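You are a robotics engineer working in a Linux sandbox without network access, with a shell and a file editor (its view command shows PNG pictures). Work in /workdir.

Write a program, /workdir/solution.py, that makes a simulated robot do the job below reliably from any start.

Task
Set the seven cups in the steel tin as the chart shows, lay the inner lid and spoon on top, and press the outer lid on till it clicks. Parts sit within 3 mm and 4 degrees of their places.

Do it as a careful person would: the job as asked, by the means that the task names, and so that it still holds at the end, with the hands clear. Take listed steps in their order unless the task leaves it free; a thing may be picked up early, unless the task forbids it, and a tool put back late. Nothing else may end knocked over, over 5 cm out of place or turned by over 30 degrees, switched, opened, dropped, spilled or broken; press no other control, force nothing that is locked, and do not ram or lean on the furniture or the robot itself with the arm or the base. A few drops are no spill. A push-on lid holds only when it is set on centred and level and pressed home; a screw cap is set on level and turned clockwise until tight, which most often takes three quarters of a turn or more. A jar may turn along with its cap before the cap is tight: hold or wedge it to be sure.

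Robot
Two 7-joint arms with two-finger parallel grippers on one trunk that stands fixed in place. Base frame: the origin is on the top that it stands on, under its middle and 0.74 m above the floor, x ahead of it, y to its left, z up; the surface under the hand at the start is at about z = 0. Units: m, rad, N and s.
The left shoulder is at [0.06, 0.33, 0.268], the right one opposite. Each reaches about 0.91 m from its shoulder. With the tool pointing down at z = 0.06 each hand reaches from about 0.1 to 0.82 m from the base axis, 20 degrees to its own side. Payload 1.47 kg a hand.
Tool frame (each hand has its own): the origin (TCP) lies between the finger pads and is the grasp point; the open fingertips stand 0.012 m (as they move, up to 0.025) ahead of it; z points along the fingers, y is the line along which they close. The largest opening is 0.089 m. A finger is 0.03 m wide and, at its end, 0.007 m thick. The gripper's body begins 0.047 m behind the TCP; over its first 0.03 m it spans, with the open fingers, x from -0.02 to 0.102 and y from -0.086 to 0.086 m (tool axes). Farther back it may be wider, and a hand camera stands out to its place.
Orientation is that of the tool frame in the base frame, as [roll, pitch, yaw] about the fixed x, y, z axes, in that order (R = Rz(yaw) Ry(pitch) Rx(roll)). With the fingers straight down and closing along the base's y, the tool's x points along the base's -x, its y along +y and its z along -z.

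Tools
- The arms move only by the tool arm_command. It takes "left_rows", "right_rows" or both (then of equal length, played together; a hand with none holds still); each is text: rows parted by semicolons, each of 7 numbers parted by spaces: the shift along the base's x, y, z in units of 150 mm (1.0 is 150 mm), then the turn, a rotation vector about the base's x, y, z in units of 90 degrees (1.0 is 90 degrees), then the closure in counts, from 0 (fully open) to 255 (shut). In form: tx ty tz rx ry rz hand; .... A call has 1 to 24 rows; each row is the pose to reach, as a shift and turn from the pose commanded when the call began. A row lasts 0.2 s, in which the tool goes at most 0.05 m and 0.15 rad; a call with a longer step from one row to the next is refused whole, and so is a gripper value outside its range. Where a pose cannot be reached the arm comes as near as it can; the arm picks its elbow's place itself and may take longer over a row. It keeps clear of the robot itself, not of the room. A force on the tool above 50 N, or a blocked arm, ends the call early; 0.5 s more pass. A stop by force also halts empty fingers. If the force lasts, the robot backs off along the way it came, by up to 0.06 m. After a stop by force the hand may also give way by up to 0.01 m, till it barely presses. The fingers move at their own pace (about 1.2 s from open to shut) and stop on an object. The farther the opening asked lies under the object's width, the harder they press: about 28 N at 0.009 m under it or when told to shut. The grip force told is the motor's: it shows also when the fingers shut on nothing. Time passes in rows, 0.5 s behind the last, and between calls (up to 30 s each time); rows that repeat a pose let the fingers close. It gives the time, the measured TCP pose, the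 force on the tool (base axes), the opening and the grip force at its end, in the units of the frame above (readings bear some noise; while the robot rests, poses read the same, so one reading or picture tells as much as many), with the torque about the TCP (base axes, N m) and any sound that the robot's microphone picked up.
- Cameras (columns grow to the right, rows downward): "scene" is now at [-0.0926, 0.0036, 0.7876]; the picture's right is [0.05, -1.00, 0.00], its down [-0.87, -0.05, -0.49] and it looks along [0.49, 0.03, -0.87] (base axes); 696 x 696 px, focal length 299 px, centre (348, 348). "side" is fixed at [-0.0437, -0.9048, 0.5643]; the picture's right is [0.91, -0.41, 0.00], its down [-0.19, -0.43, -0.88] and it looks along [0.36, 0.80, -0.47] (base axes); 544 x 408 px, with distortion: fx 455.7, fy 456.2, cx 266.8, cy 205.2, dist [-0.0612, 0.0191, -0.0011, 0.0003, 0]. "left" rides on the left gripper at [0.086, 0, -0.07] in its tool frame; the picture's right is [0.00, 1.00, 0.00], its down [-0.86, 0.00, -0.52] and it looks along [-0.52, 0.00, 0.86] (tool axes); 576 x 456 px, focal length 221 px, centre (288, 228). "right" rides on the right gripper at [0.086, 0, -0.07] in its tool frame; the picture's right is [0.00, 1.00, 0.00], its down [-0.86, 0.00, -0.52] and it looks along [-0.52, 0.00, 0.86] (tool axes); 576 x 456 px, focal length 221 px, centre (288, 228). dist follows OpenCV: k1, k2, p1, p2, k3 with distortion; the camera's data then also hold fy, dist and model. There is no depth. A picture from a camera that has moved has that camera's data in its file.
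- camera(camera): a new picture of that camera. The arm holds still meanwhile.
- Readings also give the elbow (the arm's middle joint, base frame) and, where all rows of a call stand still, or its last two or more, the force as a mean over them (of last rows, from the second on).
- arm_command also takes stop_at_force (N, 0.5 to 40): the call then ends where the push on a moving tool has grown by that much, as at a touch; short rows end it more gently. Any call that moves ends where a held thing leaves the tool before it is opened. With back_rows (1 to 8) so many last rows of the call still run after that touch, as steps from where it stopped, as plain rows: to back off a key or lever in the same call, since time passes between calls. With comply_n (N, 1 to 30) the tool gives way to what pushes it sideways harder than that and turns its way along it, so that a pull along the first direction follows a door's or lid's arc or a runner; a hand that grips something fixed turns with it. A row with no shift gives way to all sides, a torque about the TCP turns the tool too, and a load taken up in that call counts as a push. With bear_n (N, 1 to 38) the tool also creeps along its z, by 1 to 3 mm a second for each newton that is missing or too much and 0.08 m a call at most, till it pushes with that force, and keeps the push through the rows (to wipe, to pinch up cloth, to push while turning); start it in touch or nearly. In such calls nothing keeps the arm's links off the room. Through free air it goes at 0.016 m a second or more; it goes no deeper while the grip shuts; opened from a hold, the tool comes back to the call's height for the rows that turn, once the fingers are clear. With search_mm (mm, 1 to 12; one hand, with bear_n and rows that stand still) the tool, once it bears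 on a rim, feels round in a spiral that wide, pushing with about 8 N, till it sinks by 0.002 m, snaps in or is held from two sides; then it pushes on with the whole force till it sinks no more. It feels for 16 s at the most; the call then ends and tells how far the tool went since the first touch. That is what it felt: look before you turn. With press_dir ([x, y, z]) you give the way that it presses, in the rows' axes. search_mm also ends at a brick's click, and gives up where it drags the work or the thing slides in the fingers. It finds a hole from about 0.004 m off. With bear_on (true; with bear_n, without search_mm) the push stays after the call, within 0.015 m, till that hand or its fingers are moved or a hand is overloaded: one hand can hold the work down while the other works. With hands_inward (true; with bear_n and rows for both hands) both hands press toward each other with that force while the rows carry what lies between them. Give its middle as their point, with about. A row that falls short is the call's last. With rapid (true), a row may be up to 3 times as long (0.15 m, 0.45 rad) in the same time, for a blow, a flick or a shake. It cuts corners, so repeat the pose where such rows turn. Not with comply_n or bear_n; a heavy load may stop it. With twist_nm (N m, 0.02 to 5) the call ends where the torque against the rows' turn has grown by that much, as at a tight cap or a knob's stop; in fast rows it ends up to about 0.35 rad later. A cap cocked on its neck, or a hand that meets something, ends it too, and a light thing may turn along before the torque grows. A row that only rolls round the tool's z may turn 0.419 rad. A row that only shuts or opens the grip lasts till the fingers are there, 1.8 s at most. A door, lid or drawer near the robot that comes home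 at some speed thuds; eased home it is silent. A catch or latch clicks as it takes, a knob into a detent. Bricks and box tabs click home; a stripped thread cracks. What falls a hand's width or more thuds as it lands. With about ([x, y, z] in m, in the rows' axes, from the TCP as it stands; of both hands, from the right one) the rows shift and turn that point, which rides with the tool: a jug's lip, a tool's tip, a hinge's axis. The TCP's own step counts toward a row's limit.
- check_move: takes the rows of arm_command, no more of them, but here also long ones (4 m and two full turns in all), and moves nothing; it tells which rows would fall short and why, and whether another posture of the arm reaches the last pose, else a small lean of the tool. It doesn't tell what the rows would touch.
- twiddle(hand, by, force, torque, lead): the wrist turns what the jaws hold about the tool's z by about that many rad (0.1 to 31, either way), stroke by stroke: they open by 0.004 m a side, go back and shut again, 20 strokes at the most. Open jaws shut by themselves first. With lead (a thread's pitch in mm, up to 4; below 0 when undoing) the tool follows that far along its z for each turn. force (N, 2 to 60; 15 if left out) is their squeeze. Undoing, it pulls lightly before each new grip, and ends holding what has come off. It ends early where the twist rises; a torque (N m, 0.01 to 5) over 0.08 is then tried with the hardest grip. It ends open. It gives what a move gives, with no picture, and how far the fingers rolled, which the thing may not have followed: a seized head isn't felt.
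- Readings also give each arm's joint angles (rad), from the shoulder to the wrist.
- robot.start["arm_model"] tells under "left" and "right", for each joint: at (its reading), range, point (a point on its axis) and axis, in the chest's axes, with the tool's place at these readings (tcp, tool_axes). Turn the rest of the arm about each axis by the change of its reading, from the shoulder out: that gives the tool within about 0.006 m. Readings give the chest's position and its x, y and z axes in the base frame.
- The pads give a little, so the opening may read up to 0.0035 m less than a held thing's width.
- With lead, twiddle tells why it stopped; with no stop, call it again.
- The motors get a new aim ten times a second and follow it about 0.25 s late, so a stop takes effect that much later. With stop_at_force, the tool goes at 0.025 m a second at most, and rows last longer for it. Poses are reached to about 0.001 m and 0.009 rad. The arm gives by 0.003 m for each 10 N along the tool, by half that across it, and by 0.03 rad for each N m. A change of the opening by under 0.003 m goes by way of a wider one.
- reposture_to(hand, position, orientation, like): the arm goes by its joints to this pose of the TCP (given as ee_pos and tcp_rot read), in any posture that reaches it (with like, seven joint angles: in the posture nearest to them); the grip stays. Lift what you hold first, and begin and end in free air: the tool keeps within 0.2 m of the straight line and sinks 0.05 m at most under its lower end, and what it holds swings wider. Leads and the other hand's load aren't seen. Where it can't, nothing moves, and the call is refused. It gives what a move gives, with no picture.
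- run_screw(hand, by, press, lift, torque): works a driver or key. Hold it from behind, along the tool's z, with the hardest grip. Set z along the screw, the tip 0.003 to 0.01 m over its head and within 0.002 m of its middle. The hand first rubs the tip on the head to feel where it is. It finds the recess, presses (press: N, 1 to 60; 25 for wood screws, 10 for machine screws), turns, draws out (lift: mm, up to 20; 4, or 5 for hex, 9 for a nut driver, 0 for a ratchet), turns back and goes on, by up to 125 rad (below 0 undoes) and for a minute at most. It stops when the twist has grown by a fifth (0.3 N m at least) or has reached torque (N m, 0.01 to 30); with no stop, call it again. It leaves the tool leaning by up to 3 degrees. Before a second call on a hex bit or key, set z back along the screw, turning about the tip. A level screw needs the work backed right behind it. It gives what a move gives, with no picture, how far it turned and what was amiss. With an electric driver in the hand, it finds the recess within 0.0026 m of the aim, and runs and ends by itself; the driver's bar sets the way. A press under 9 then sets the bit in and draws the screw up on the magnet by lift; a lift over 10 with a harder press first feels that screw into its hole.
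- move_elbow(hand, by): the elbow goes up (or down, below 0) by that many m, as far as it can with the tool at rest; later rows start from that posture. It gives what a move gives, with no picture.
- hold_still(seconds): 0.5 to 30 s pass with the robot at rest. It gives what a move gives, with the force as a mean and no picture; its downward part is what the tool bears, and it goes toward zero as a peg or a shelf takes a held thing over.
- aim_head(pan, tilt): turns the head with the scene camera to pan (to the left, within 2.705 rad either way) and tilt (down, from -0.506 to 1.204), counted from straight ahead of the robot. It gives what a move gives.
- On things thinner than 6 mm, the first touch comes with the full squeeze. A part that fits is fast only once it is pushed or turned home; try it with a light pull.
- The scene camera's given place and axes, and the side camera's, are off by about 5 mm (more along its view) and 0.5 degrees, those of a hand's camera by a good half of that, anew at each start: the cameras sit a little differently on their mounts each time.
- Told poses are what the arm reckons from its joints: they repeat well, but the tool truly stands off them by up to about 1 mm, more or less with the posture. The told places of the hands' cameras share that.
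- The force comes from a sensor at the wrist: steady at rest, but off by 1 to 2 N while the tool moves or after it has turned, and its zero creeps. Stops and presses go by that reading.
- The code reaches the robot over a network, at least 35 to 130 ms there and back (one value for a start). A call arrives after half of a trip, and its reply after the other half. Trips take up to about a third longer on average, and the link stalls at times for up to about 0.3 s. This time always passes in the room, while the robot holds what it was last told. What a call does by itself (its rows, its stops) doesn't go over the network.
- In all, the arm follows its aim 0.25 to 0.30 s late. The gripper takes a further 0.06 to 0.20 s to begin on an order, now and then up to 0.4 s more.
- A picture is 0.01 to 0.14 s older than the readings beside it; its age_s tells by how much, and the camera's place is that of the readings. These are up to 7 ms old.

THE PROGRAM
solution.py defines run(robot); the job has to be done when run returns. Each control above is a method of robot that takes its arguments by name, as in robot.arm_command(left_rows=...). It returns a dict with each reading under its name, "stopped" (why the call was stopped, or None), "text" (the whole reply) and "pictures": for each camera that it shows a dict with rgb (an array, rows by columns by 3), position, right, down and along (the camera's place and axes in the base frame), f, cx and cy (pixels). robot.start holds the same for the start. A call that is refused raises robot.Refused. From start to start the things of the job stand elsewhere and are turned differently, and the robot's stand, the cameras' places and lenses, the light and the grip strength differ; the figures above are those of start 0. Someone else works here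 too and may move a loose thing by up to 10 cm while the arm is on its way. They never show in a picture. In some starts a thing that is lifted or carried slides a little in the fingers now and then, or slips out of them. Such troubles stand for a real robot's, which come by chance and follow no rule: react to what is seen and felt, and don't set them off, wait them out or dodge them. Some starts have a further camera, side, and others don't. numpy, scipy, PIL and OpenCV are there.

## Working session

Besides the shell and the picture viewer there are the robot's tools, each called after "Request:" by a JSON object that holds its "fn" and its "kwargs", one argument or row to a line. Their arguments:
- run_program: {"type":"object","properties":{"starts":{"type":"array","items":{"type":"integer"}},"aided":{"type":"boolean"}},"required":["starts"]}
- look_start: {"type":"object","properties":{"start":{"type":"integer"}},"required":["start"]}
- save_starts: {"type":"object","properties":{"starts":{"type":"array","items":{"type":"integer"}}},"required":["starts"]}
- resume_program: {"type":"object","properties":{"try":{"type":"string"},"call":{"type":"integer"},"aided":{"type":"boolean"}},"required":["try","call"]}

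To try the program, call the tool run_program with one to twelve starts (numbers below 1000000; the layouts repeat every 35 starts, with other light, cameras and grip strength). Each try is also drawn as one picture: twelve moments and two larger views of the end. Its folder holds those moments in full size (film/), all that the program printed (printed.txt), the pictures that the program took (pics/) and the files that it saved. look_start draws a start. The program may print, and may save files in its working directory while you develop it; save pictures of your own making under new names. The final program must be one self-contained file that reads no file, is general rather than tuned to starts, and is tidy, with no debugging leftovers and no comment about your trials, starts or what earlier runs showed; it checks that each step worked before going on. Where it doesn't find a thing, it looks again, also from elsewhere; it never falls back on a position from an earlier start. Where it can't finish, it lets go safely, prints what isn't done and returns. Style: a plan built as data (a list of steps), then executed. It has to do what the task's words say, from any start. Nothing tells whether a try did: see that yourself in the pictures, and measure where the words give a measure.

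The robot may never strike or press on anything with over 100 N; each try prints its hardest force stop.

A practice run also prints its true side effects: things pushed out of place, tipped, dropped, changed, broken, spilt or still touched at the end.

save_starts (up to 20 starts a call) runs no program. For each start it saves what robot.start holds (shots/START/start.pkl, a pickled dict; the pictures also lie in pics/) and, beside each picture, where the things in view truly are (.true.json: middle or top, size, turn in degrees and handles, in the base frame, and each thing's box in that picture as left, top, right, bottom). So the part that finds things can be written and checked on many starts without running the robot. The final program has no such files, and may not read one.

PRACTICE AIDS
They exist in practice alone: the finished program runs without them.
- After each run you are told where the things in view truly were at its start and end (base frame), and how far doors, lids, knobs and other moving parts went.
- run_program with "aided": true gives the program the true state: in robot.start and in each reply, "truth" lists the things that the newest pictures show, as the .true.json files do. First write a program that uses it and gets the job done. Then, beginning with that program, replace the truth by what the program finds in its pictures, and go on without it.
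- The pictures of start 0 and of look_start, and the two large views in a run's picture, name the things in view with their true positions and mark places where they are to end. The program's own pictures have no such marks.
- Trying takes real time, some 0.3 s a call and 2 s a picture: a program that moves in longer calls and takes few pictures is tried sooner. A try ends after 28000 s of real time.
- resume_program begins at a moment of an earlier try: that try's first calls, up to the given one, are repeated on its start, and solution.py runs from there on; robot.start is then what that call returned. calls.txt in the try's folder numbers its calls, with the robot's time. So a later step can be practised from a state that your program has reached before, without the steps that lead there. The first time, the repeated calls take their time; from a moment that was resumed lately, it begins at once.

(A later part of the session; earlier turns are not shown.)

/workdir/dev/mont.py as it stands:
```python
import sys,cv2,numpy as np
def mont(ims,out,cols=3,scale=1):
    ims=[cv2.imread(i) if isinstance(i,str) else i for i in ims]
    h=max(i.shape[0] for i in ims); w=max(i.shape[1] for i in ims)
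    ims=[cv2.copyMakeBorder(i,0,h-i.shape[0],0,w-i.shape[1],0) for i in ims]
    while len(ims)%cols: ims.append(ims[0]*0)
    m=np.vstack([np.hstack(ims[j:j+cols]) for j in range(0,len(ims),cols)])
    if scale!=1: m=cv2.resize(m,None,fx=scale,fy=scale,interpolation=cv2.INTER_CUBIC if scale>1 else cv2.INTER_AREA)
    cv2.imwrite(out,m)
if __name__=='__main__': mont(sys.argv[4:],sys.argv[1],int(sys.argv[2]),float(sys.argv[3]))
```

Request:
{"fn": "run_program", "kwargs": {
  "starts": [1059,1060,1061,1062,1063,1064,1065,1066,1067,1068,1070,1071]
}}

```text
start 1059: the program ran to its end; ended at 702 s after 509 calls; force stops 0; side effects: none; picture: runs/059_start1059/film.png
truly, at the start (base frame, m): steel spice tin middle [0.206, 0.008, 0.032], turned 21.0 degrees; turmeric cup middle [0.379, -0.49, 0.018], turned -46.0 degrees; chili cup middle [0.229, -0.413, 0.018], turned 164.0 degrees; coriander cup middle [0.063, -0.216, 0.018], turned 43.0 degrees; mustard seed cup middle [0.259, -0.174, 0.018], turned 46.0 degrees; cardamom cup middle [0.204, -0.303, 0.018], turned -93.0 degrees; cumin cup middle [0.348, -0.337, 0.018], turned -163.0 degrees; salt cup middle [0.398, -0.165, 0.018], turned 81.0 degrees; inner lid middle [0.267, 0.485, 0.01], turned -3.0 degrees; brass spoon middle [0.407, 0.135, 0.007], turned -1.0 degrees; outer lid middle [0.245, 0.24, 0.018], turned -90.0 degrees; spice chart middle [0.546, -0.292, 0.133], turned -91.0 degrees; leaflet middle [0.56, 0.124, 0.133], turned -90.0 degrees
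truly, at the end (base frame, m): steel spice tin middle [0.207, 0.009, 0.032], turned 21.0 degrees; turmeric cup middle [0.207, 0.01, 0.022], turned 42.0 degrees; chili cup middle [0.266, 0.01, 0.022], turned 156.0 degrees; coriander cup middle [0.237, -0.041, 0.022], turned 80.0 degrees; mustard seed cup middle [0.178, -0.043, 0.022], turned 61.0 degrees; cardamom cup middle [0.147, 0.009, 0.022], turned -45.0 degrees; cumin cup middle [0.177, 0.061, 0.022], turned -48.0 degrees; salt cup middle [0.236, 0.061, 0.022], turned 111.0 degrees; inner lid middle [0.207, 0.009, 0.05], turned -108.0 degrees; brass spoon middle [0.158, 0.01, 0.05], turned -89.0 degrees; outer lid middle [0.207, 0.009, 0.071], turned -46.0 degrees; orange panel middle [0.23, -0.929, 0.064], turned -90.0 degrees
lay cardamom: stopped in row 3 (right hand): the held thing left the tool; the commanded pose is now the measured one

start 1060: the program ran to its end; ended at 637 s after 497 calls; force stops 0; side effects: none; picture: runs/059_start1060/film.png
truly, at the start (base frame, m): steel spice tin middle [0.3, -0.024, 0.032], turned -85.0 degrees; turmeric cup middle [0.41, -0.337, 0.018], turned 32.0 degrees; chili cup middle [0.209, -0.478, 0.018], turned 103.0 degrees; coriander cup middle [0.217, -0.26, 0.018], turned 28.0 degrees; mustard seed cup middle [0.368, -0.497, 0.018], turned -74.0 degrees; cardamom cup middle [0.31, -0.21, 0.018], turned -84.0 degrees; cumin cup middle [0.424, -0.227, 0.018], turned 27.0 degrees; salt cup middle [0.282, -0.389, 0.018], turned -173.0 degrees; inner lid middle [0.37, 0.46, 0.01], turned 89.0 degrees; brass spoon middle [0.453, 0.04, 0.007], turned 140.0 degrees; outer lid middle [0.261, 0.214, 0.018], turned -106.0 degrees;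 leaflet middle [0.613, 0.067, 0.133], turned -89.0 degrees; spice chart middle [0.609, -0.325, 0.133], turned -90.0 degrees; steelware carton middle [0.63, 0.445, 0.08], turned -88.0 degrees
truly, at the end (base frame, m): steel spice tin middle [0.3, -0.024, 0.032], turned -85.0 degrees; turmeric cup middle [0.3, -0.024, 0.022], turned 83.0 degrees; chili cup middle [0.358, -0.024, 0.022], turned 163.0 degrees; coriander cup middle [0.329, -0.076, 0.022], turned 164.0 degrees; mustard seed cup middle [0.269, -0.075, 0.022], turned 15.0 degrees; cardamom cup middle [0.24, -0.023, 0.022], turned -106.0 degrees; cumin cup middle [0.271, 0.029, 0.022], turned 132.0 degrees; salt cup middle [0.329, 0.027, 0.022], turned -96.0 degrees; inner lid middle [0.301, -0.024, 0.05], turned 14.0 degrees; brass spoon middle [0.251, -0.023, 0.05], turned -90.0 degrees; outer lid middle [0.3, -0.024, 0.071], turned -143.0 degrees
lay spoon: the spoon needs another grip where it stands

start 1061: the program ran to its end; ended at 981 s after 721 calls; force stops 0; side effects: none; picture: runs/059_start1061/film.png
truly, at the start (base frame, m): steel spice tin middle [0.277, 0.015, 0.032], turned -88.0 degrees; turmeric cup middle [0.43, -0.263, 0.018], turned 136.0 degrees; chili cup middle [0.176, -0.306, 0.018], turned 13.0 degrees; coriander cup middle [0.133, -0.16, 0.018], turned 76.0 degrees; mustard seed cup middle [0.447, -0.014, 0.018], turned 97.0 degrees; cardamom cup middle [0.272, -0.245, 0.018], turned -97.0 degrees; cumin cup middle [0.376, -0.166, 0.018], turned 74.0 degrees; salt cup middle [0.202, -0.444, 0.018], turned -44.0 degrees; inner lid middle [0.355, 0.501, 0.01], turned -179.0 degrees; brass spoon middle [0.449, 0.35, 0.007], turned 170.0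 degrees; outer lid middle [0.224, 0.233, 0.018], turned -179.0 degrees; leaflet middle [0.614, 0.088, 0.133], turned -91.0 degrees; spice chart middle [0.609, -0.275, 0.133], turned -90.0 degrees; steelware carton middle [0.63, 0.495, 0.08], turned -88.0 degrees
truly, at the end (base frame, m): steel spice tin middle [0.277, 0.015, 0.032], turned -88.0 degrees; turmeric cup middle [0.277, 0.015, 0.022], turned -165.0 degrees; chili cup middle [0.337, 0.015, 0.022], turned -2.0 degrees; coriander cup middle [0.307, -0.037, 0.022], turned 55.0 degrees; mustard seed cup middle [0.247, -0.037, 0.022], turned 121.0 degrees; cardamom cup middle [0.217, 0.016, 0.022], turned -75.0 degrees; cumin cup middle [0.247, 0.067, 0.022], turned 165.0 degrees; salt cup middle [0.308, 0.066, 0.022], turned 15.0 degrees; inner lid middle [0.277, 0.015, 0.05], turned 98.0 degrees; brass spoon middle [0.23, 0.015, 0.05], turned -90.0 degrees; outer lid middle [0.3, 0.25, 0.018], turned -164.0 degrees
lay spoon: stopped in row 5 (left hand): the held thing left the tool; the commanded pose is now the measured one
close outer lid: the outer lid has slipped out
close outer lid: the fingers did not close on the outer lid
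close outer lid: the fingers did not close on the outer lid
close outer lid: the fingers did not close on the outer lid
close outer lid: the fingers did not close on the outer lid
close outer lid: the fingers did not close on the outer lid
close outer lid: the fingers did not close on the outer lid
close outer lid: the fingers did not close on the outer lid
close outer lid: the fingers did not close on the outer lid
close outer lid: the fingers did not close on the outer lid
close outer lid: the fingers did not close on the outer lid
close outer lid: the fingers did not close on the outer lid
Not done: close outer lid

start 1062: the program ran to its end; ended at 865 s after 660 calls; force stops 0; side effects: none; picture: runs/059_start1062/film.png
truly, at the start (base frame, m): steel spice tin middle [0.287, 0.089, 0.032], turned -87.0 degrees; turmeric cup middle [0.423, -0.327, 0.018], turned 162.0 degrees; chili cup middle [0.439, -0.022, 0.018], turned -96.0 degrees; coriander cup middle [0.153, -0.071, 0.018], turned -77.0 degrees; mustard seed cup middle [0.262, -0.089, 0.018], turned 14.0 degrees; cardamom cup middle [0.103, -0.189, 0.018], turned -119.0 degrees; cumin cup middle [0.41, -0.178, 0.018], turned 87.0 degrees; salt cup middle [0.306, -0.191, 0.018], turned 95.0 degrees; inner lid middle [0.341, 0.545, 0.01], turned 53.0 degrees; brass spoon middle [0.385, 0.272, 0.007], turned -98.0 degrees; outer lid middle [0.252, 0.298, 0.018], turned 180.0 degrees; spice chart middle [0.611, -0.221, 0.133], turned -90.0 degrees; leaflet middle [0.596, 0.209, 0.133], turned -89.0 degrees; steelware carton middle [0.63, 0.545, 0.08], turned -88.0 degrees
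truly, at the end (base frame, m): steel spice tin middle [0.287, 0.089, 0.032], turned -87.0 degrees; turmeric cup middle [0.287, 0.088, 0.022], turned -138.0 degrees; chili cup middle [0.347, 0.089, 0.022], turned -62.0 degrees; coriander cup middle [0.317, 0.037, 0.022], turned -30.0 degrees; mustard seed cup middle [0.259, 0.037, 0.022], turned 21.0 degrees; cardamom cup middle [0.228, 0.089, 0.022], turned -177.0 degrees; cumin cup middle [0.258, 0.142, 0.022], turned -177.0 degrees; salt cup middle [0.317, 0.14, 0.022], turned 123.0 degrees; inner lid middle [0.339, 0.545, 0.01], turned 52.0 degrees; brass spoon middle [0.385, 0.272, 0.007], turned -98.0 degrees; outer lid middle [0.252, 0.298, 0.018], turned 180.0 degrees
lay cardamom: the cardamom did not go down into its place
lay cardamom: stopped in row 5 (left hand): the held thing left the tool; the commanded pose is now the measured one
lay cardamom: stopped in row 5 (left hand): the held thing left the tool; the commanded pose is now the measured one
lay inner lid: stopped in row 5 (left hand): the held thing left the tool; the commanded pose is now the measured one
lay inner lid: the fingers did not close on the inner lid
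lay inner lid: the fingers did not close on the inner lid
lay inner lid: the fingers did not close on the inner lid
lay inner lid: the fingers did not close on the inner lid
lay inner lid: the fingers did not close on the inner lid
lay inner lid: the fingers did not close on the inner lid
lay inner lid: the fingers did not close on the inner lid
lay inner lid: the fingers did not close on the inner lid
lay inner lid: the fingers did not close on the inner lid
lay inner lid: the fingers did not close on the inner lid
lay inner lid: the fingers did not close on the inner lid
Not done: lay inner lid, lay spoon, close outer lid

start 1063: the program ran to its end; ended at 624 s after 494 calls; force stops 0; side effects: none; picture: runs/059_start1063/film.png
truly, at the start (base frame, m): steel spice tin middle [0.3, -0.045, 0.032], turned -90.0 degrees; turmeric cup middle [0.454, -0.348, 0.018], turned -130.0 degrees; chili cup middle [0.276, -0.431, 0.018], turned -77.0 degrees; coriander cup middle [0.088, -0.118, 0.018], turned 90.0 degrees; mustard seed cup middle [0.267, -0.202, 0.018], turned 172.0 degrees; cardamom cup middle [0.254, -0.315, 0.018], turned -84.0 degrees; cumin cup middle [0.069, -0.207, 0.018], turned -25.0 degrees; salt cup middle [0.357, -0.331, 0.018], turned 49.0 degrees; inner lid middle [0.369, 0.441, 0.01], turned 140.0 degrees; brass spoon middle [0.454, -0.15, 0.007], turned 4.0 degrees; outer lid middle [0.339, 0.191, 0.018], turned -82.0 degrees; leaflet middle [0.607, 0.099, 0.133], turned -89.0 degrees; spice chart middle [0.615, -0.316, 0.133], turned -91.0 degrees
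truly, at the end (base frame, m): steel spice tin middle [0.3, -0.045, 0.032], turned -90.0 degrees; turmeric cup middle [0.3, -0.046, 0.022], turned -51.0 degrees; chili cup middle [0.36, -0.045, 0.022], turned -54.0 degrees; coriander cup middle [0.331, -0.097, 0.022], turned 75.0 degrees; mustard seed cup middle [0.271, -0.096, 0.022], turned -173.0 degrees; cardamom cup middle [0.241, -0.046, 0.022], turned -82.0 degrees; cumin cup middle [0.272, 0.007, 0.022], turned -178.0 degrees; salt cup middle [0.33, 0.006, 0.022], turned 108.0 degrees; inner lid middle [0.3, -0.046, 0.05], turned 57.0 degrees; brass spoon middle [0.251, -0.045, 0.05], turned -90.0 degrees; outer lid middle [0.3, -0.045, 0.071], turned -112.0 degrees
lay turmeric: stopped in row 5 (right hand): the held thing left the tool; the commanded pose is now the measured one
lay cumin: stopped in row 24 (right hand): the held thing left the tool; the commanded pose is now the measured one
lay spoon: the spoon needs another grip where it stands

start 1064: the program ran to its end; ended at 591 s after 462 calls; force stops 0; side effects: none; picture: runs/059_start1064/film.png
truly, at the start (base frame, m): steel spice tin middle [0.3, -0.262, 0.032], turned -89.0 degrees; turmeric cup middle [0.34, -0.666, 0.018], turned -62.0 degrees; chili cup middle [0.164, -0.466, 0.018], turned 63.0 degrees; coriander cup middle [0.118, -0.577, 0.018], turned -160.0 degrees; mustard seed cup middle [0.351, -0.527, 0.018], turned -21.0 degrees; cardamom cup middle [0.446, -0.403, 0.018], turned -98.0 degrees; cumin cup middle [0.455, -0.267, 0.018], turned -177.0 degrees; salt cup middle [0.449, -0.534, 0.018], turned 180.0 degrees; inner lid middle [0.339, 0.24, 0.01], turned 50.0 degrees; brass spoon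 middle [0.392, 0.011, 0.007], turned 100.0 degrees; outer lid middle [0.245, -0.007, 0.018], turned -91.0 degrees; leaflet middle [0.609, -0.145, 0.133], turned -90.0 degrees; steelware carton middle [0.63, 0.245, 0.08], turned -88.0 degrees
truly, at the end (base frame, m): steel spice tin middle [0.301, -0.262, 0.032], turned -89.0 degrees; turmeric cup middle [0.301, -0.262, 0.022], turned 6.0 degrees; chili cup middle [0.362, -0.261, 0.022], turned 132.0 degrees; coriander cup middle [0.33, -0.314, 0.022], turned -143.0 degrees; mustard seed cup middle [0.27, -0.313, 0.022], turned 85.0 degrees; cardamom cup middle [0.241, -0.262, 0.022], turned -39.0 degrees; cumin cup middle [0.272, -0.208, 0.022], turned 161.0 degrees; salt cup middle [0.33, -0.211, 0.022], turned -137.0 degrees; inner lid middle [0.301, -0.262, 0.05], turned -3.0 degrees; brass spoon middle [0.252, -0.262, 0.05], turned -90.0 degrees; outer lid middle [0.301, -0.262, 0.071], turned -136.0 degrees
lay salt: the salt does not show where it should

start 1065: the program ran to its end; ended at 646 s after 483 calls; force stops 0; side effects: none; picture: runs/059_start1065/film.png
truly, at the start (base frame, m): steel spice tin middle [0.228, 0.045, 0.032], turned -24.0 degrees; turmeric cup middle [0.381, -0.274, 0.018], turned 180.0 degrees; chili cup middle [0.326, -0.17, 0.018], turned 143.0 degrees; coriander cup middle [0.062, -0.23, 0.018], turned 89.0 degrees; mustard seed cup middle [0.4, -0.374, 0.018], turned 172.0 degrees; cardamom cup middle [0.407, -0.068, 0.018], turned -177.0 degrees; cumin cup middle [0.152, -0.157, 0.018], turned -151.0 degrees; salt cup middle [0.296, -0.312, 0.018], turned -104.0 degrees; inner lid middle [0.257, 0.533, 0.01], turned -142.0 degrees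; brass spoon middle [0.39, 0.191, 0.007], turned -93.0 degrees; outer lid middle [0.248, 0.289, 0.018], turned -90.0 degrees; leaflet middle [0.542, 0.207, 0.133], turned -91.0 degrees; spice chart middle [0.559, -0.225, 0.133], turned -90.0 degrees
truly, at the end (base frame, m): steel spice tin middle [0.229, 0.044, 0.032], turned -23.0 degrees; turmeric cup middle [0.229, 0.043, 0.022], turned -105.0 degrees; chili cup middle [0.288, 0.046, 0.022], turned 115.0 degrees; coriander cup middle [0.259, -0.007, 0.022], turned 148.0 degrees; mustard seed cup middle [0.201, -0.007, 0.022], turned -92.0 degrees; cardamom cup middle [0.169, 0.043, 0.022], turned 122.0 degrees; cumin cup middle [0.2, 0.096, 0.022], turned 134.0 degrees; salt cup middle [0.258, 0.095, 0.022], turned -52.0 degrees; inner lid middle [0.229, 0.044, 0.05], turned 113.0 degrees; brass spoon middle [0.181, 0.044, 0.05], turned -89.0 degrees; outer lid middle [0.229, 0.044, 0.071], turned -136.0 degrees; orange panel middle [0.23, -0.879, 0.064], turned -90.0 degrees

start 1066: the program ran to its end; ended at 766 s after 553 calls; force stops 0; side effects: none; picture: runs/059_start1066/film.png
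truly, at the start (base frame, m): steel spice tin middle [0.269, 0.067, 0.032], turned -89.0 degrees; turmeric cup middle [0.138, -0.233, 0.018], turned 175.0 degrees; chili cup middle [0.288, -0.409, 0.018], turned 169.0 degrees; coriander cup middle [0.268, -0.102, 0.018], turned -174.0 degrees; mustard seed cup middle [0.168, -0.097, 0.018], turned -158.0 degrees; cardamom cup middle [0.358, -0.159, 0.018], turned 87.0 degrees; cumin cup middle [0.433, -0.056, 0.018], turned -75.0 degrees; salt cup middle [0.403, -0.393, 0.018], turned 148.0 degrees; inner lid middle [0.386, 0.552, 0.01], turned 93.0 degrees; brass spoon middle [0.438, 0.117, 0.007], turned -131.0 degrees; outer lid middle [0.267, 0.323, 0.018], turned -73.0 degrees; leaflet middle [0.598, 0.163, 0.133], turned -89.0 degrees; spice chart middle [0.6, -0.231, 0.133], turned -92.0 degrees; steelware carton middle [0.63, 0.545, 0.08], turned -88.0 degrees
truly, at the end (base frame, m): steel spice tin middle [0.269, 0.067, 0.032], turned -89.0 degrees; turmeric cup middle [0.269, 0.066, 0.022], turned -140.0 degrees; chili cup middle [0.329, 0.067, 0.022], turned -173.0 degrees; coriander cup middle [0.299, 0.015, 0.022], turned 171.0 degrees; mustard seed cup middle [0.239, 0.015, 0.022], turned 149.0 degrees; cardamom cup middle [0.21, 0.066, 0.022], turned 58.0 degrees; cumin cup middle [0.238, 0.118, 0.022], turned -89.0 degrees; salt cup middle [0.299, 0.119, 0.022], turned -146.0 degrees; inner lid middle [0.269, 0.066, 0.05], turned 10.0 degrees; brass spoon middle [0.221, 0.067, 0.05], turned -89.0 degrees; outer lid middle [0.269, 0.067, 0.071], turned -57.0 degrees
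lay coriander: the coriander does not show where it should
lay coriander: stopped in row 5 (left hand): the held thing left the tool; the commanded pose is now the measured one
lay coriander: stopped in row 17 (right hand): the held thing left the tool; the commanded pose is now the measured one

start 1067: the program ran to its end; ended at 565 s after 453 calls; force stops 0; side effects: none; picture: runs/059_start1067/film.png
truly, at the start (base frame, m): steel spice tin middle [0.267, 0.144, 0.032], turned -94.0 degrees; turmeric cup middle [0.322, -0.291, 0.018], turned -84.0 degrees; chili cup middle [0.443, -0.252, 0.018], turned 126.0 degrees; coriander cup middle [0.331, -0.072, 0.018], turned 152.0 degrees; mustard seed cup middle [0.148, -0.016, 0.018], turned 1.0 degrees; cardamom cup middle [0.438, 0.052, 0.018], turned -70.0 degrees; cumin cup middle [0.445, -0.081, 0.018], turned -163.0 degrees; salt cup middle [0.126, -0.157, 0.018], turned -2.0 degrees; inner lid middle [0.389, 0.614, 0.01], turned 74.0 degrees; brass spoon middle [0.443, 0.305, 0.007], turned -114.0 degrees; outer lid middle [0.281, 0.374, 0.018], turned -102.0 degrees; spice chart middle [0.609, -0.125, 0.133], turned -90.0 degrees; leaflet middle [0.611, 0.243, 0.133], turned -90.0 degrees
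truly, at the end (base frame, m): steel spice tin middle [0.268, 0.144, 0.032], turned -94.0 degrees; turmeric cup middle [0.268, 0.143, 0.022], turned -25.0 degrees; chili cup middle [0.327, 0.144, 0.022], turned 97.0 degrees; coriander cup middle [0.299, 0.093, 0.022], turned 147.0 degrees; mustard seed cup middle [0.239, 0.092, 0.022], turned 0.0 degrees; cardamom cup middle [0.208, 0.144, 0.022], turned -30.0 degrees; cumin cup middle [0.239, 0.195, 0.022], turned 107.0 degrees; salt cup middle [0.298, 0.196, 0.022], turned 16.0 degrees; inner lid middle [0.268, 0.144, 0.05], turned -5.0 degrees; brass spoon middle [0.22, 0.144, 0.05], turned -91.0 degrees; outer lid middle [0.268, 0.144, 0.071], turned -155.0 degrees; orange panel middle [0.28, -0.779, 0.064], turned -90.0 degrees
lay salt: the salt does not show where it should

start 1068: the program ran to its end; ended at 592 s after 470 calls; force stops 0; side effects: none; picture: runs/059_start1068/film.png
truly, at the start (base frame, m): steel spice tin middle [0.272, 0.157, 0.032], turned 172.0 degrees; turmeric cup middle [0.349, -0.362, 0.018], turned 66.0 degrees; chili cup middle [0.356, -0.246, 0.018], turned -172.0 degrees; coriander cup middle [0.357, -0.123, 0.018], turned -75.0 degrees; mustard seed cup middle [0.205, -0.307, 0.018], turned 78.0 degrees; cardamom cup middle [0.135, -0.159, 0.018], turned -92.0 degrees; cumin cup middle [0.351, -0.03, 0.018], turned -169.0 degrees; salt cup middle [0.121, -0.056, 0.018], turned -98.0 degrees; inner lid middle [0.316, 0.659, 0.01], turned -38.0 degrees; brass spoon middle [0.441, 0.296, 0.007], turned -6.0 degrees; outer lid middle [0.283, 0.412, 0.018], turned -95.0 degrees; spice chart middle [0.61, -0.155, 0.133], turned -90.0 degrees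; leaflet middle [0.608, 0.274, 0.133], turned -90.0 degrees
truly, at the end (base frame, m): steel spice tin middle [0.272, 0.156, 0.032], turned 172.0 degrees; turmeric cup middle [0.273, 0.157, 0.022], turned 142.0 degrees; chili cup middle [0.332, 0.156, 0.022], turned 173.0 degrees; coriander cup middle [0.302, 0.105, 0.022], turned 5.0 degrees; mustard seed cup middle [0.242, 0.105, 0.022], turned 122.0 degrees; cardamom cup middle [0.212, 0.157, 0.022], turned -153.0 degrees; cumin cup middle [0.242, 0.209, 0.022], turned 86.0 degrees; salt cup middle [0.301, 0.208, 0.022], turned -59.0 degrees; inner lid middle [0.273, 0.156, 0.05], turned -128.0 degrees; brass spoon middle [0.223, 0.157, 0.05], turned -90.0 degrees; outer lid middle [0.272, 0.156, 0.071], turned -155.0 degrees; orange panel middle [0.28, -0.779, 0.064], turned -90.0 degrees

start 1070: the program ran to its end; ended at 634 s after 493 calls; force stops 0; side effects: none; picture: runs/059_start1070/film.png
truly, at the start (base frame, m): steel spice tin middle [0.279, -0.043, 0.032], turned -91.0 degrees; turmeric cup middle [0.409, -0.279, 0.018], turned 149.0 degrees; chili cup middle [0.306, -0.239, 0.018], turned 146.0 degrees; coriander cup middle [0.069, -0.115, 0.018], turned -40.0 degrees; mustard seed cup middle [0.191, -0.259, 0.018], turned 8.0 degrees; cardamom cup middle [0.332, -0.525, 0.018], turned 126.0 degrees; cumin cup middle [0.442, -0.096, 0.018], turned -108.0 degrees; salt cup middle [0.296, -0.36, 0.018], turned 69.0 degrees; inner lid middle [0.383, 0.431, 0.01], turned 146.0 degrees; brass spoon middle [0.461, 0.056, 0.007], turned -99.0 degrees; outer lid middle [0.263, 0.178, 0.018], turned 6.0 degrees; spice chart middle [0.609, -0.325, 0.133], turned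 -90.0 degrees; leaflet middle [0.613, 0.043, 0.133], turned -91.0 degrees; steelware carton middle [0.63, 0.445, 0.08], turned -88.0 degrees
truly, at the end (base frame, m): steel spice tin middle [0.279, -0.044, 0.032], turned -91.0 degrees; turmeric cup middle [0.28, -0.044, 0.022], turned -166.0 degrees; chili cup middle [0.34, -0.044, 0.022], turned -177.0 degrees; coriander cup middle [0.309, -0.096, 0.022], turned -93.0 degrees; mustard seed cup middle [0.249, -0.095, 0.022], turned -29.0 degrees; cardamom cup middle [0.22, -0.044, 0.022], turned 164.0 degrees; cumin cup middle [0.25, 0.007, 0.022], turned -123.0 degrees; salt cup middle [0.31, 0.007, 0.022], turned 137.0 degrees; inner lid middle [0.28, -0.045, 0.05], turned 71.0 degrees; brass spoon middle [0.231, -0.044, 0.05], turned -90.0 degrees; outer lid middle [0.279, -0.044, 0.071], turned -17.0 degrees
lay chili: the chili does not show where it should

start 1071: the program ran to its end; ended at 644 s after 470 calls; force stops 0; side effects: none; picture: runs/059_start1071/film.png
truly, at the start (base frame, m): steel spice tin middle [0.214, -0.066, 0.032], turned 2.0 degrees; turmeric cup middle [0.435, -0.192, 0.018], turned 77.0 degrees; chili cup middle [0.286, -0.475, 0.018], turned -118.0 degrees; coriander cup middle [0.262, -0.223, 0.018], turned -70.0 degrees; mustard seed cup middle [0.35, -0.226, 0.018], turned -93.0 degrees; cardamom cup middle [0.298, -0.348, 0.018], turned -60.0 degrees; cumin cup middle [0.157, -0.243, 0.018], turned 131.0 degrees; salt cup middle [0.181, -0.367, 0.018], turned 125.0 degrees; inner lid middle [0.373, 0.411, 0.01], turned -174.0 degrees; brass spoon middle [0.413, -0.095, 0.007], turned -141.0 degrees; outer lid middle [0.222, 0.173,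 0.018], turned -78.0 degrees; leaflet middle [0.603, 0.062, 0.133], turned -91.0 degrees; spice chart middle [0.56, -0.412, 0.133], turned -101.0 degrees; steelware carton middle [0.63, 0.445, 0.08], turned -88.0 degrees
truly, at the end (base frame, m): steel spice tin middle [0.214, -0.066, 0.032], turned 2.0 degrees; turmeric cup middle [0.214, -0.066, 0.022], turned 106.0 degrees; chili cup middle [0.275, -0.065, 0.022], turned -88.0 degrees; mustard seed cup middle [0.184, -0.117, 0.022], turned -55.0 degrees; cardamom cup middle [0.154, -0.066, 0.022], turned -53.0 degrees; cumin cup middle [0.186, -0.013, 0.022], turned 167.0 degrees; salt cup middle [0.244, -0.016, 0.022], turned -148.0 degrees; inner lid middle [0.214, -0.067, 0.05], turned 104.0 degrees; brass spoon middle [0.167, -0.066, 0.05], turned -90.0 degrees; outer lid middle [0.214, -0.066, 0.071], turned -23.0 degrees
```

```bash
cd /workdir/dev; ls ../runs/059_start1062 ../runs/059_start1062/pics | head -20; ls ../runs/059_start1062/pics | tail -30 | tr '\n' ' '; grep -v check_move ../runs/059_start1062/calls.txt | tail -45 | cut -c1-220; cat pics.py
```

```text
../runs/059_start1062:
calls.txt
film
film.png
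pics
printed.txt
solution.py

../runs/059_start1062/pics:
000_left.json
000_left.png
000_right.json
000_right.png
000_scene.json
000_scene.png
000_side.json
000_side.png
007_scene.json
007_scene.png
015_left.json
572_left.json 572_left.png 585_left.json 585_left.png 589_left.json 589_left.png 603_left.json 603_left.png 607_left.json 607_left.png 620_left.json 620_left.png 624_left.json 624_left.png 638_left.json 638_left.png 642_left.json 642_left.png 655_left.json 655_left.png 659_left.json 659_left.png 673_left.json 673_left.png 677_left.json 677_left.png 690_left.json 690_left.png 695_left.json 695_left.png 602 786.6 s arm_command
603 788.0 s arm_command
604 789.8 s arm_command
606 791.1 s arm_command
607 792.1 s hold_still
608 792.2 s camera
610 795.2 s arm_command
611 796.3 s hold_still
612 796.3 s camera
615 799.7 s arm_command
616 801.0 s arm_command
617 805.8 s arm_command
618 807.2 s arm_command
619 808.4 s arm_command
620 809.5 s arm_command
621 811.5 s arm_command
623 813.2 s arm_command
624 814.3 s hold_still
625 814.3 s camera
627 817.4 s arm_command
628 818.4 s hold_still
629 818.5 s camera
632 822.3 s arm_command
633 823.7 s arm_command
634 828.2 s arm_command
635 829.6 s arm_command
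636 831.1 s arm_command
637 832.3 s arm_command
638 834.3 s arm_command
640 835.7 s arm_command
641 836.8 s hold_still
642 836.9 s camera
644 839.9 s arm_command
645 841.0 s hold_still
646 841.0 s camera
649 845.9 s arm_command
650 847.2 s arm_command
651 852.0 s arm_command
652 853.6 s arm_command
653 854.6 s arm_command
654 856.0 s arm_command
656 861.5 s arm_command
657 862.7 s arm_command
658 863.8 s reposture_to
660 864.6 s arm_command
import sys,cv2,glob
from mont import mont
run=sys.argv[1]; ims=[]
for n in sys.argv[2:]:
    f=[x for x in glob.glob(f'/workdir/runs/{run}/pics/{int(n):03d}_*.png')][0]
    im=cv2.resize(cv2.imread(f),(576,456)); cv2.putText(im,f.split('/')[-1],(5,18),0,.6,(0,255,255),2); ims.append(im)
mont(ims,'../view/a.png',min(len(ims),3 if len(ims)>4 else 2))
```

View /workdir/runs/059_start1062/film.png

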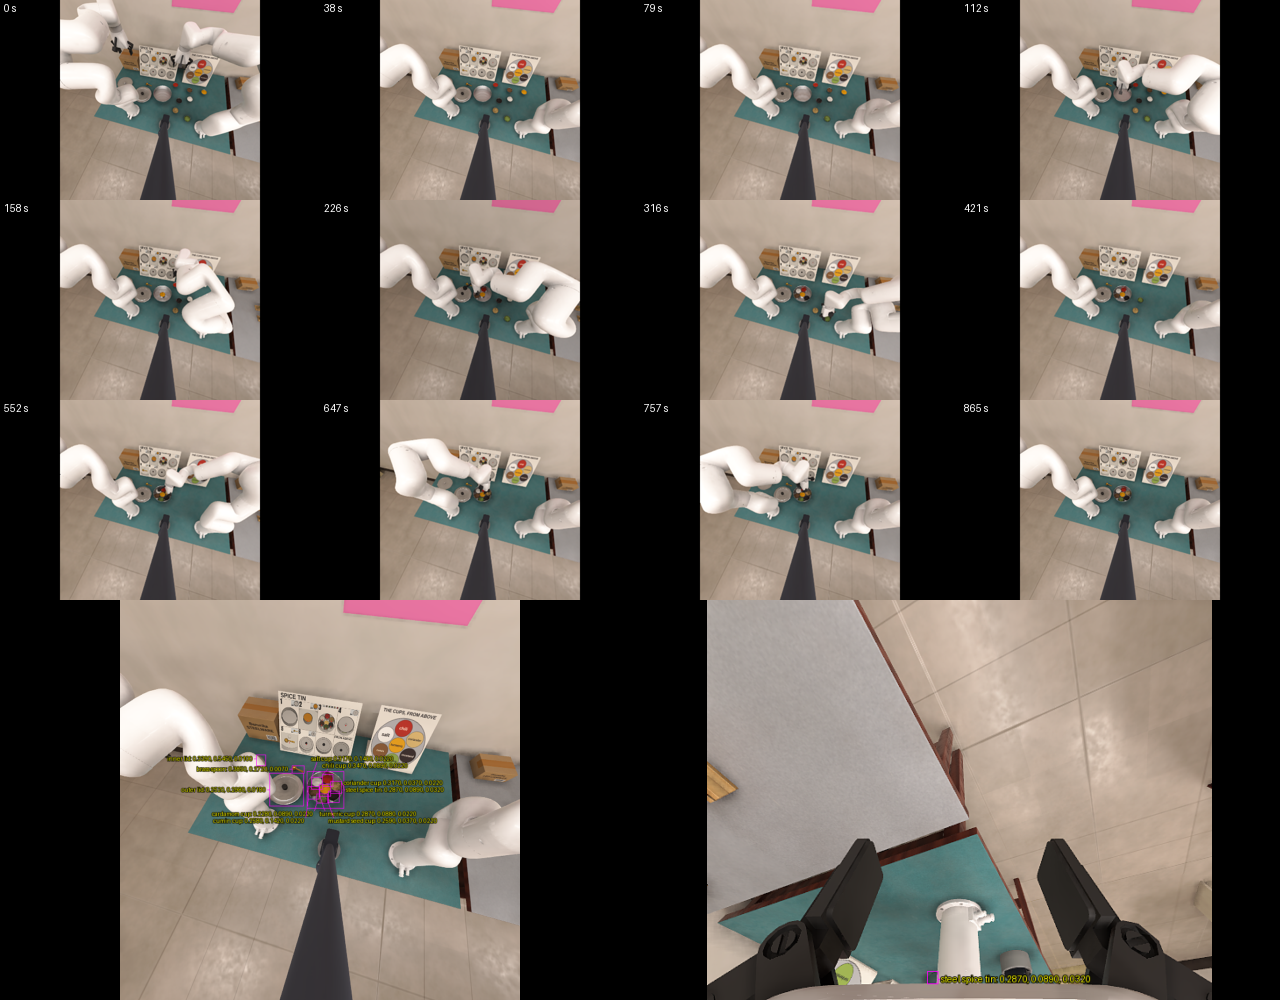

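```bash
cd /workdir/dev; diff <(sed -n '/^def fit_edges/,/^def fit_lying/p' src_056/3_vision.py) <(sed -n '/^def fit_edges/,/^def fit_lying/p' src/3_vision.py); diff <(sed -n '/def take_off/,/def let_go/p' src_056/6_job.py) <(sed -n '/def take_off/,/def let_go/p' src/6_job.py); cat un.py; ls ../runs/059_start1061/pics | tail -12 | tr '\n' ' '; grep -n "fit_propped\|PROP" *.py | grep -v final_ | head -20; grep -l "PROP" ../runs/*/log.txt | tr '\n' ' '
```

```text
1c1
< def fit_edges(views, edges, normals, tries, freedom):
---
> def fit_edges(views, edges, normals, tries, freedom, images=None):
4a5
>     The edges are sought in one image for each view, by default its red.
5a7,8
>     images = images or [view.rgb[..., 0] for view in views]
> 
10,11c13,14
<         steps = np.hstack([view.sample(view.rgb[..., 0], inside) - view.sample(view.rgb[..., 0], outside)
<                            for view in views])
---
>         steps = np.hstack([view.sample(image, inside) - view.sample(image, outside)
>                            for view, image in zip(views, images)])
8,10c8
<                 self.take_up(lid, *lie)
<                 self.rise(HIGH_Z)
<                 return self.set_aside(0)
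---
>                 return self.take_out(lid, Lie(*lie, SHAPES[lid].width))
from lib import *
import json
def upics(run): return sorted(f for f in glob.glob(f'/workdir/runs/{run}/pics/*.png') if 'side' not in f)
def uview(f,mounts={},opening=WIDE_OPEN):
    p=json.load(open(f[:-3]+'json')); p['rgb']=cv2.imread(f)[...,::-1].copy(); cam=f[:-4].split('_')[-1]
    p['position']=np.array(p['position'])
    b=(np.array([[0,0,-9.]]),np.array([.001]))
    if cam in BASES:
        r,d,a=(np.array(p[k]) for k in('right','down','along'))
        x=-0.857*d-0.515*a; z=-0.515*d+0.857*a; pos=p['position']-0.086*x+0.07*z
        b=hand_at(np.r_[pos,np.arctan2(r[0],-r[1]),np.arcsin(-x[2])],opening)
    v=View(p,mounts.get(cam,np.zeros(6)),b); v.cam=cam; v.n=int(f.split('/')[-1].split('_')[0]); return v
def uget(run,n,mounts={},opening=WIDE_OPEN): return uview(glob.glob(f'/workdir/runs/{run}/pics/{n:03d}_*.png')[0],mounts,opening)
def ustate(run,tin):
    V=[uview(f) for f in upics(run)[:16]]
    up,st=find_stands([v for v in V[:7]]+[V[15]])
    M={}
    for hand in BASES:
        views=[v for v in V[7:] if v.cam==hand][:4]; middle=np.array(tin); t=SHAPES['tin']
        for reach,stretch in((.016,.005),(.004,.002)):
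            rims=[find_rim(v,'tin',lifted(middle,t.rim),t.edge,reach,stretch) for v in views]
            M[hand],middle,mis=fit_mount(views,rims)
    return up,st,M
720_left.json 720_left.png 724_left.json 724_left.png 738_left.json 738_left.png 742_left.json 742_left.png 755_left.json 755_left.png 759_left.json 759_left.png g1036.py:7:    t=time.time(); f=fit_propped([V[n] for n in ns],'outer lid',tin,.0925,.053)
g1038.py:18:f=fit_propped([uget(run,n,M) for n in(579,583)],'outer lid','tin',tin); print(f[0]*1000,np.degrees(f[1:3]),f[3])
t_prop.py:8:        elif 'PROP' in l and last:
t_prop.py:9:            prop='tin' if 'PROP tin' in l else 'outer lid'
t_prop.py:11:            f=fit_propped(vs,part,prop,rs[0]['feet'][prop])
x10.py:32:_fp=fit_propped
x10.py:33:def fit_propped(views,part,prop,base):
x10.py:34:    f=_fp(views,part,prop,base); print('  PROP',prop,f[0]*1000,np.degrees(f[1:3]),'%.2f'%f[3]); return f
../runs/054_start266/log.txt ../runs/054_start267/log.txt ../runs/054_start268/log.txt ../runs/054_start269/log.txt ../runs/054_start270/log.txt ../runs/054_start271/log.txt 
```

```bash
cd /workdir/dev; a=$(ls ../runs/059_start1061/pics/*.png | tail -2 | sed 's/.*\///;s/_.*//' | tr '\n' ' '); ./py pics.py 059_start1061 $a; cp ../view/a.png ../view/b.png; ./py pics.py 059_start1062 673 677; ./py -c "
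import cv2,numpy as np
cv2.imwrite('../view/a.png',np.vstack([cv2.imread('../view/b.png'),cv2.imread('../view/a.png')]))"
```

```text
(no output)
```

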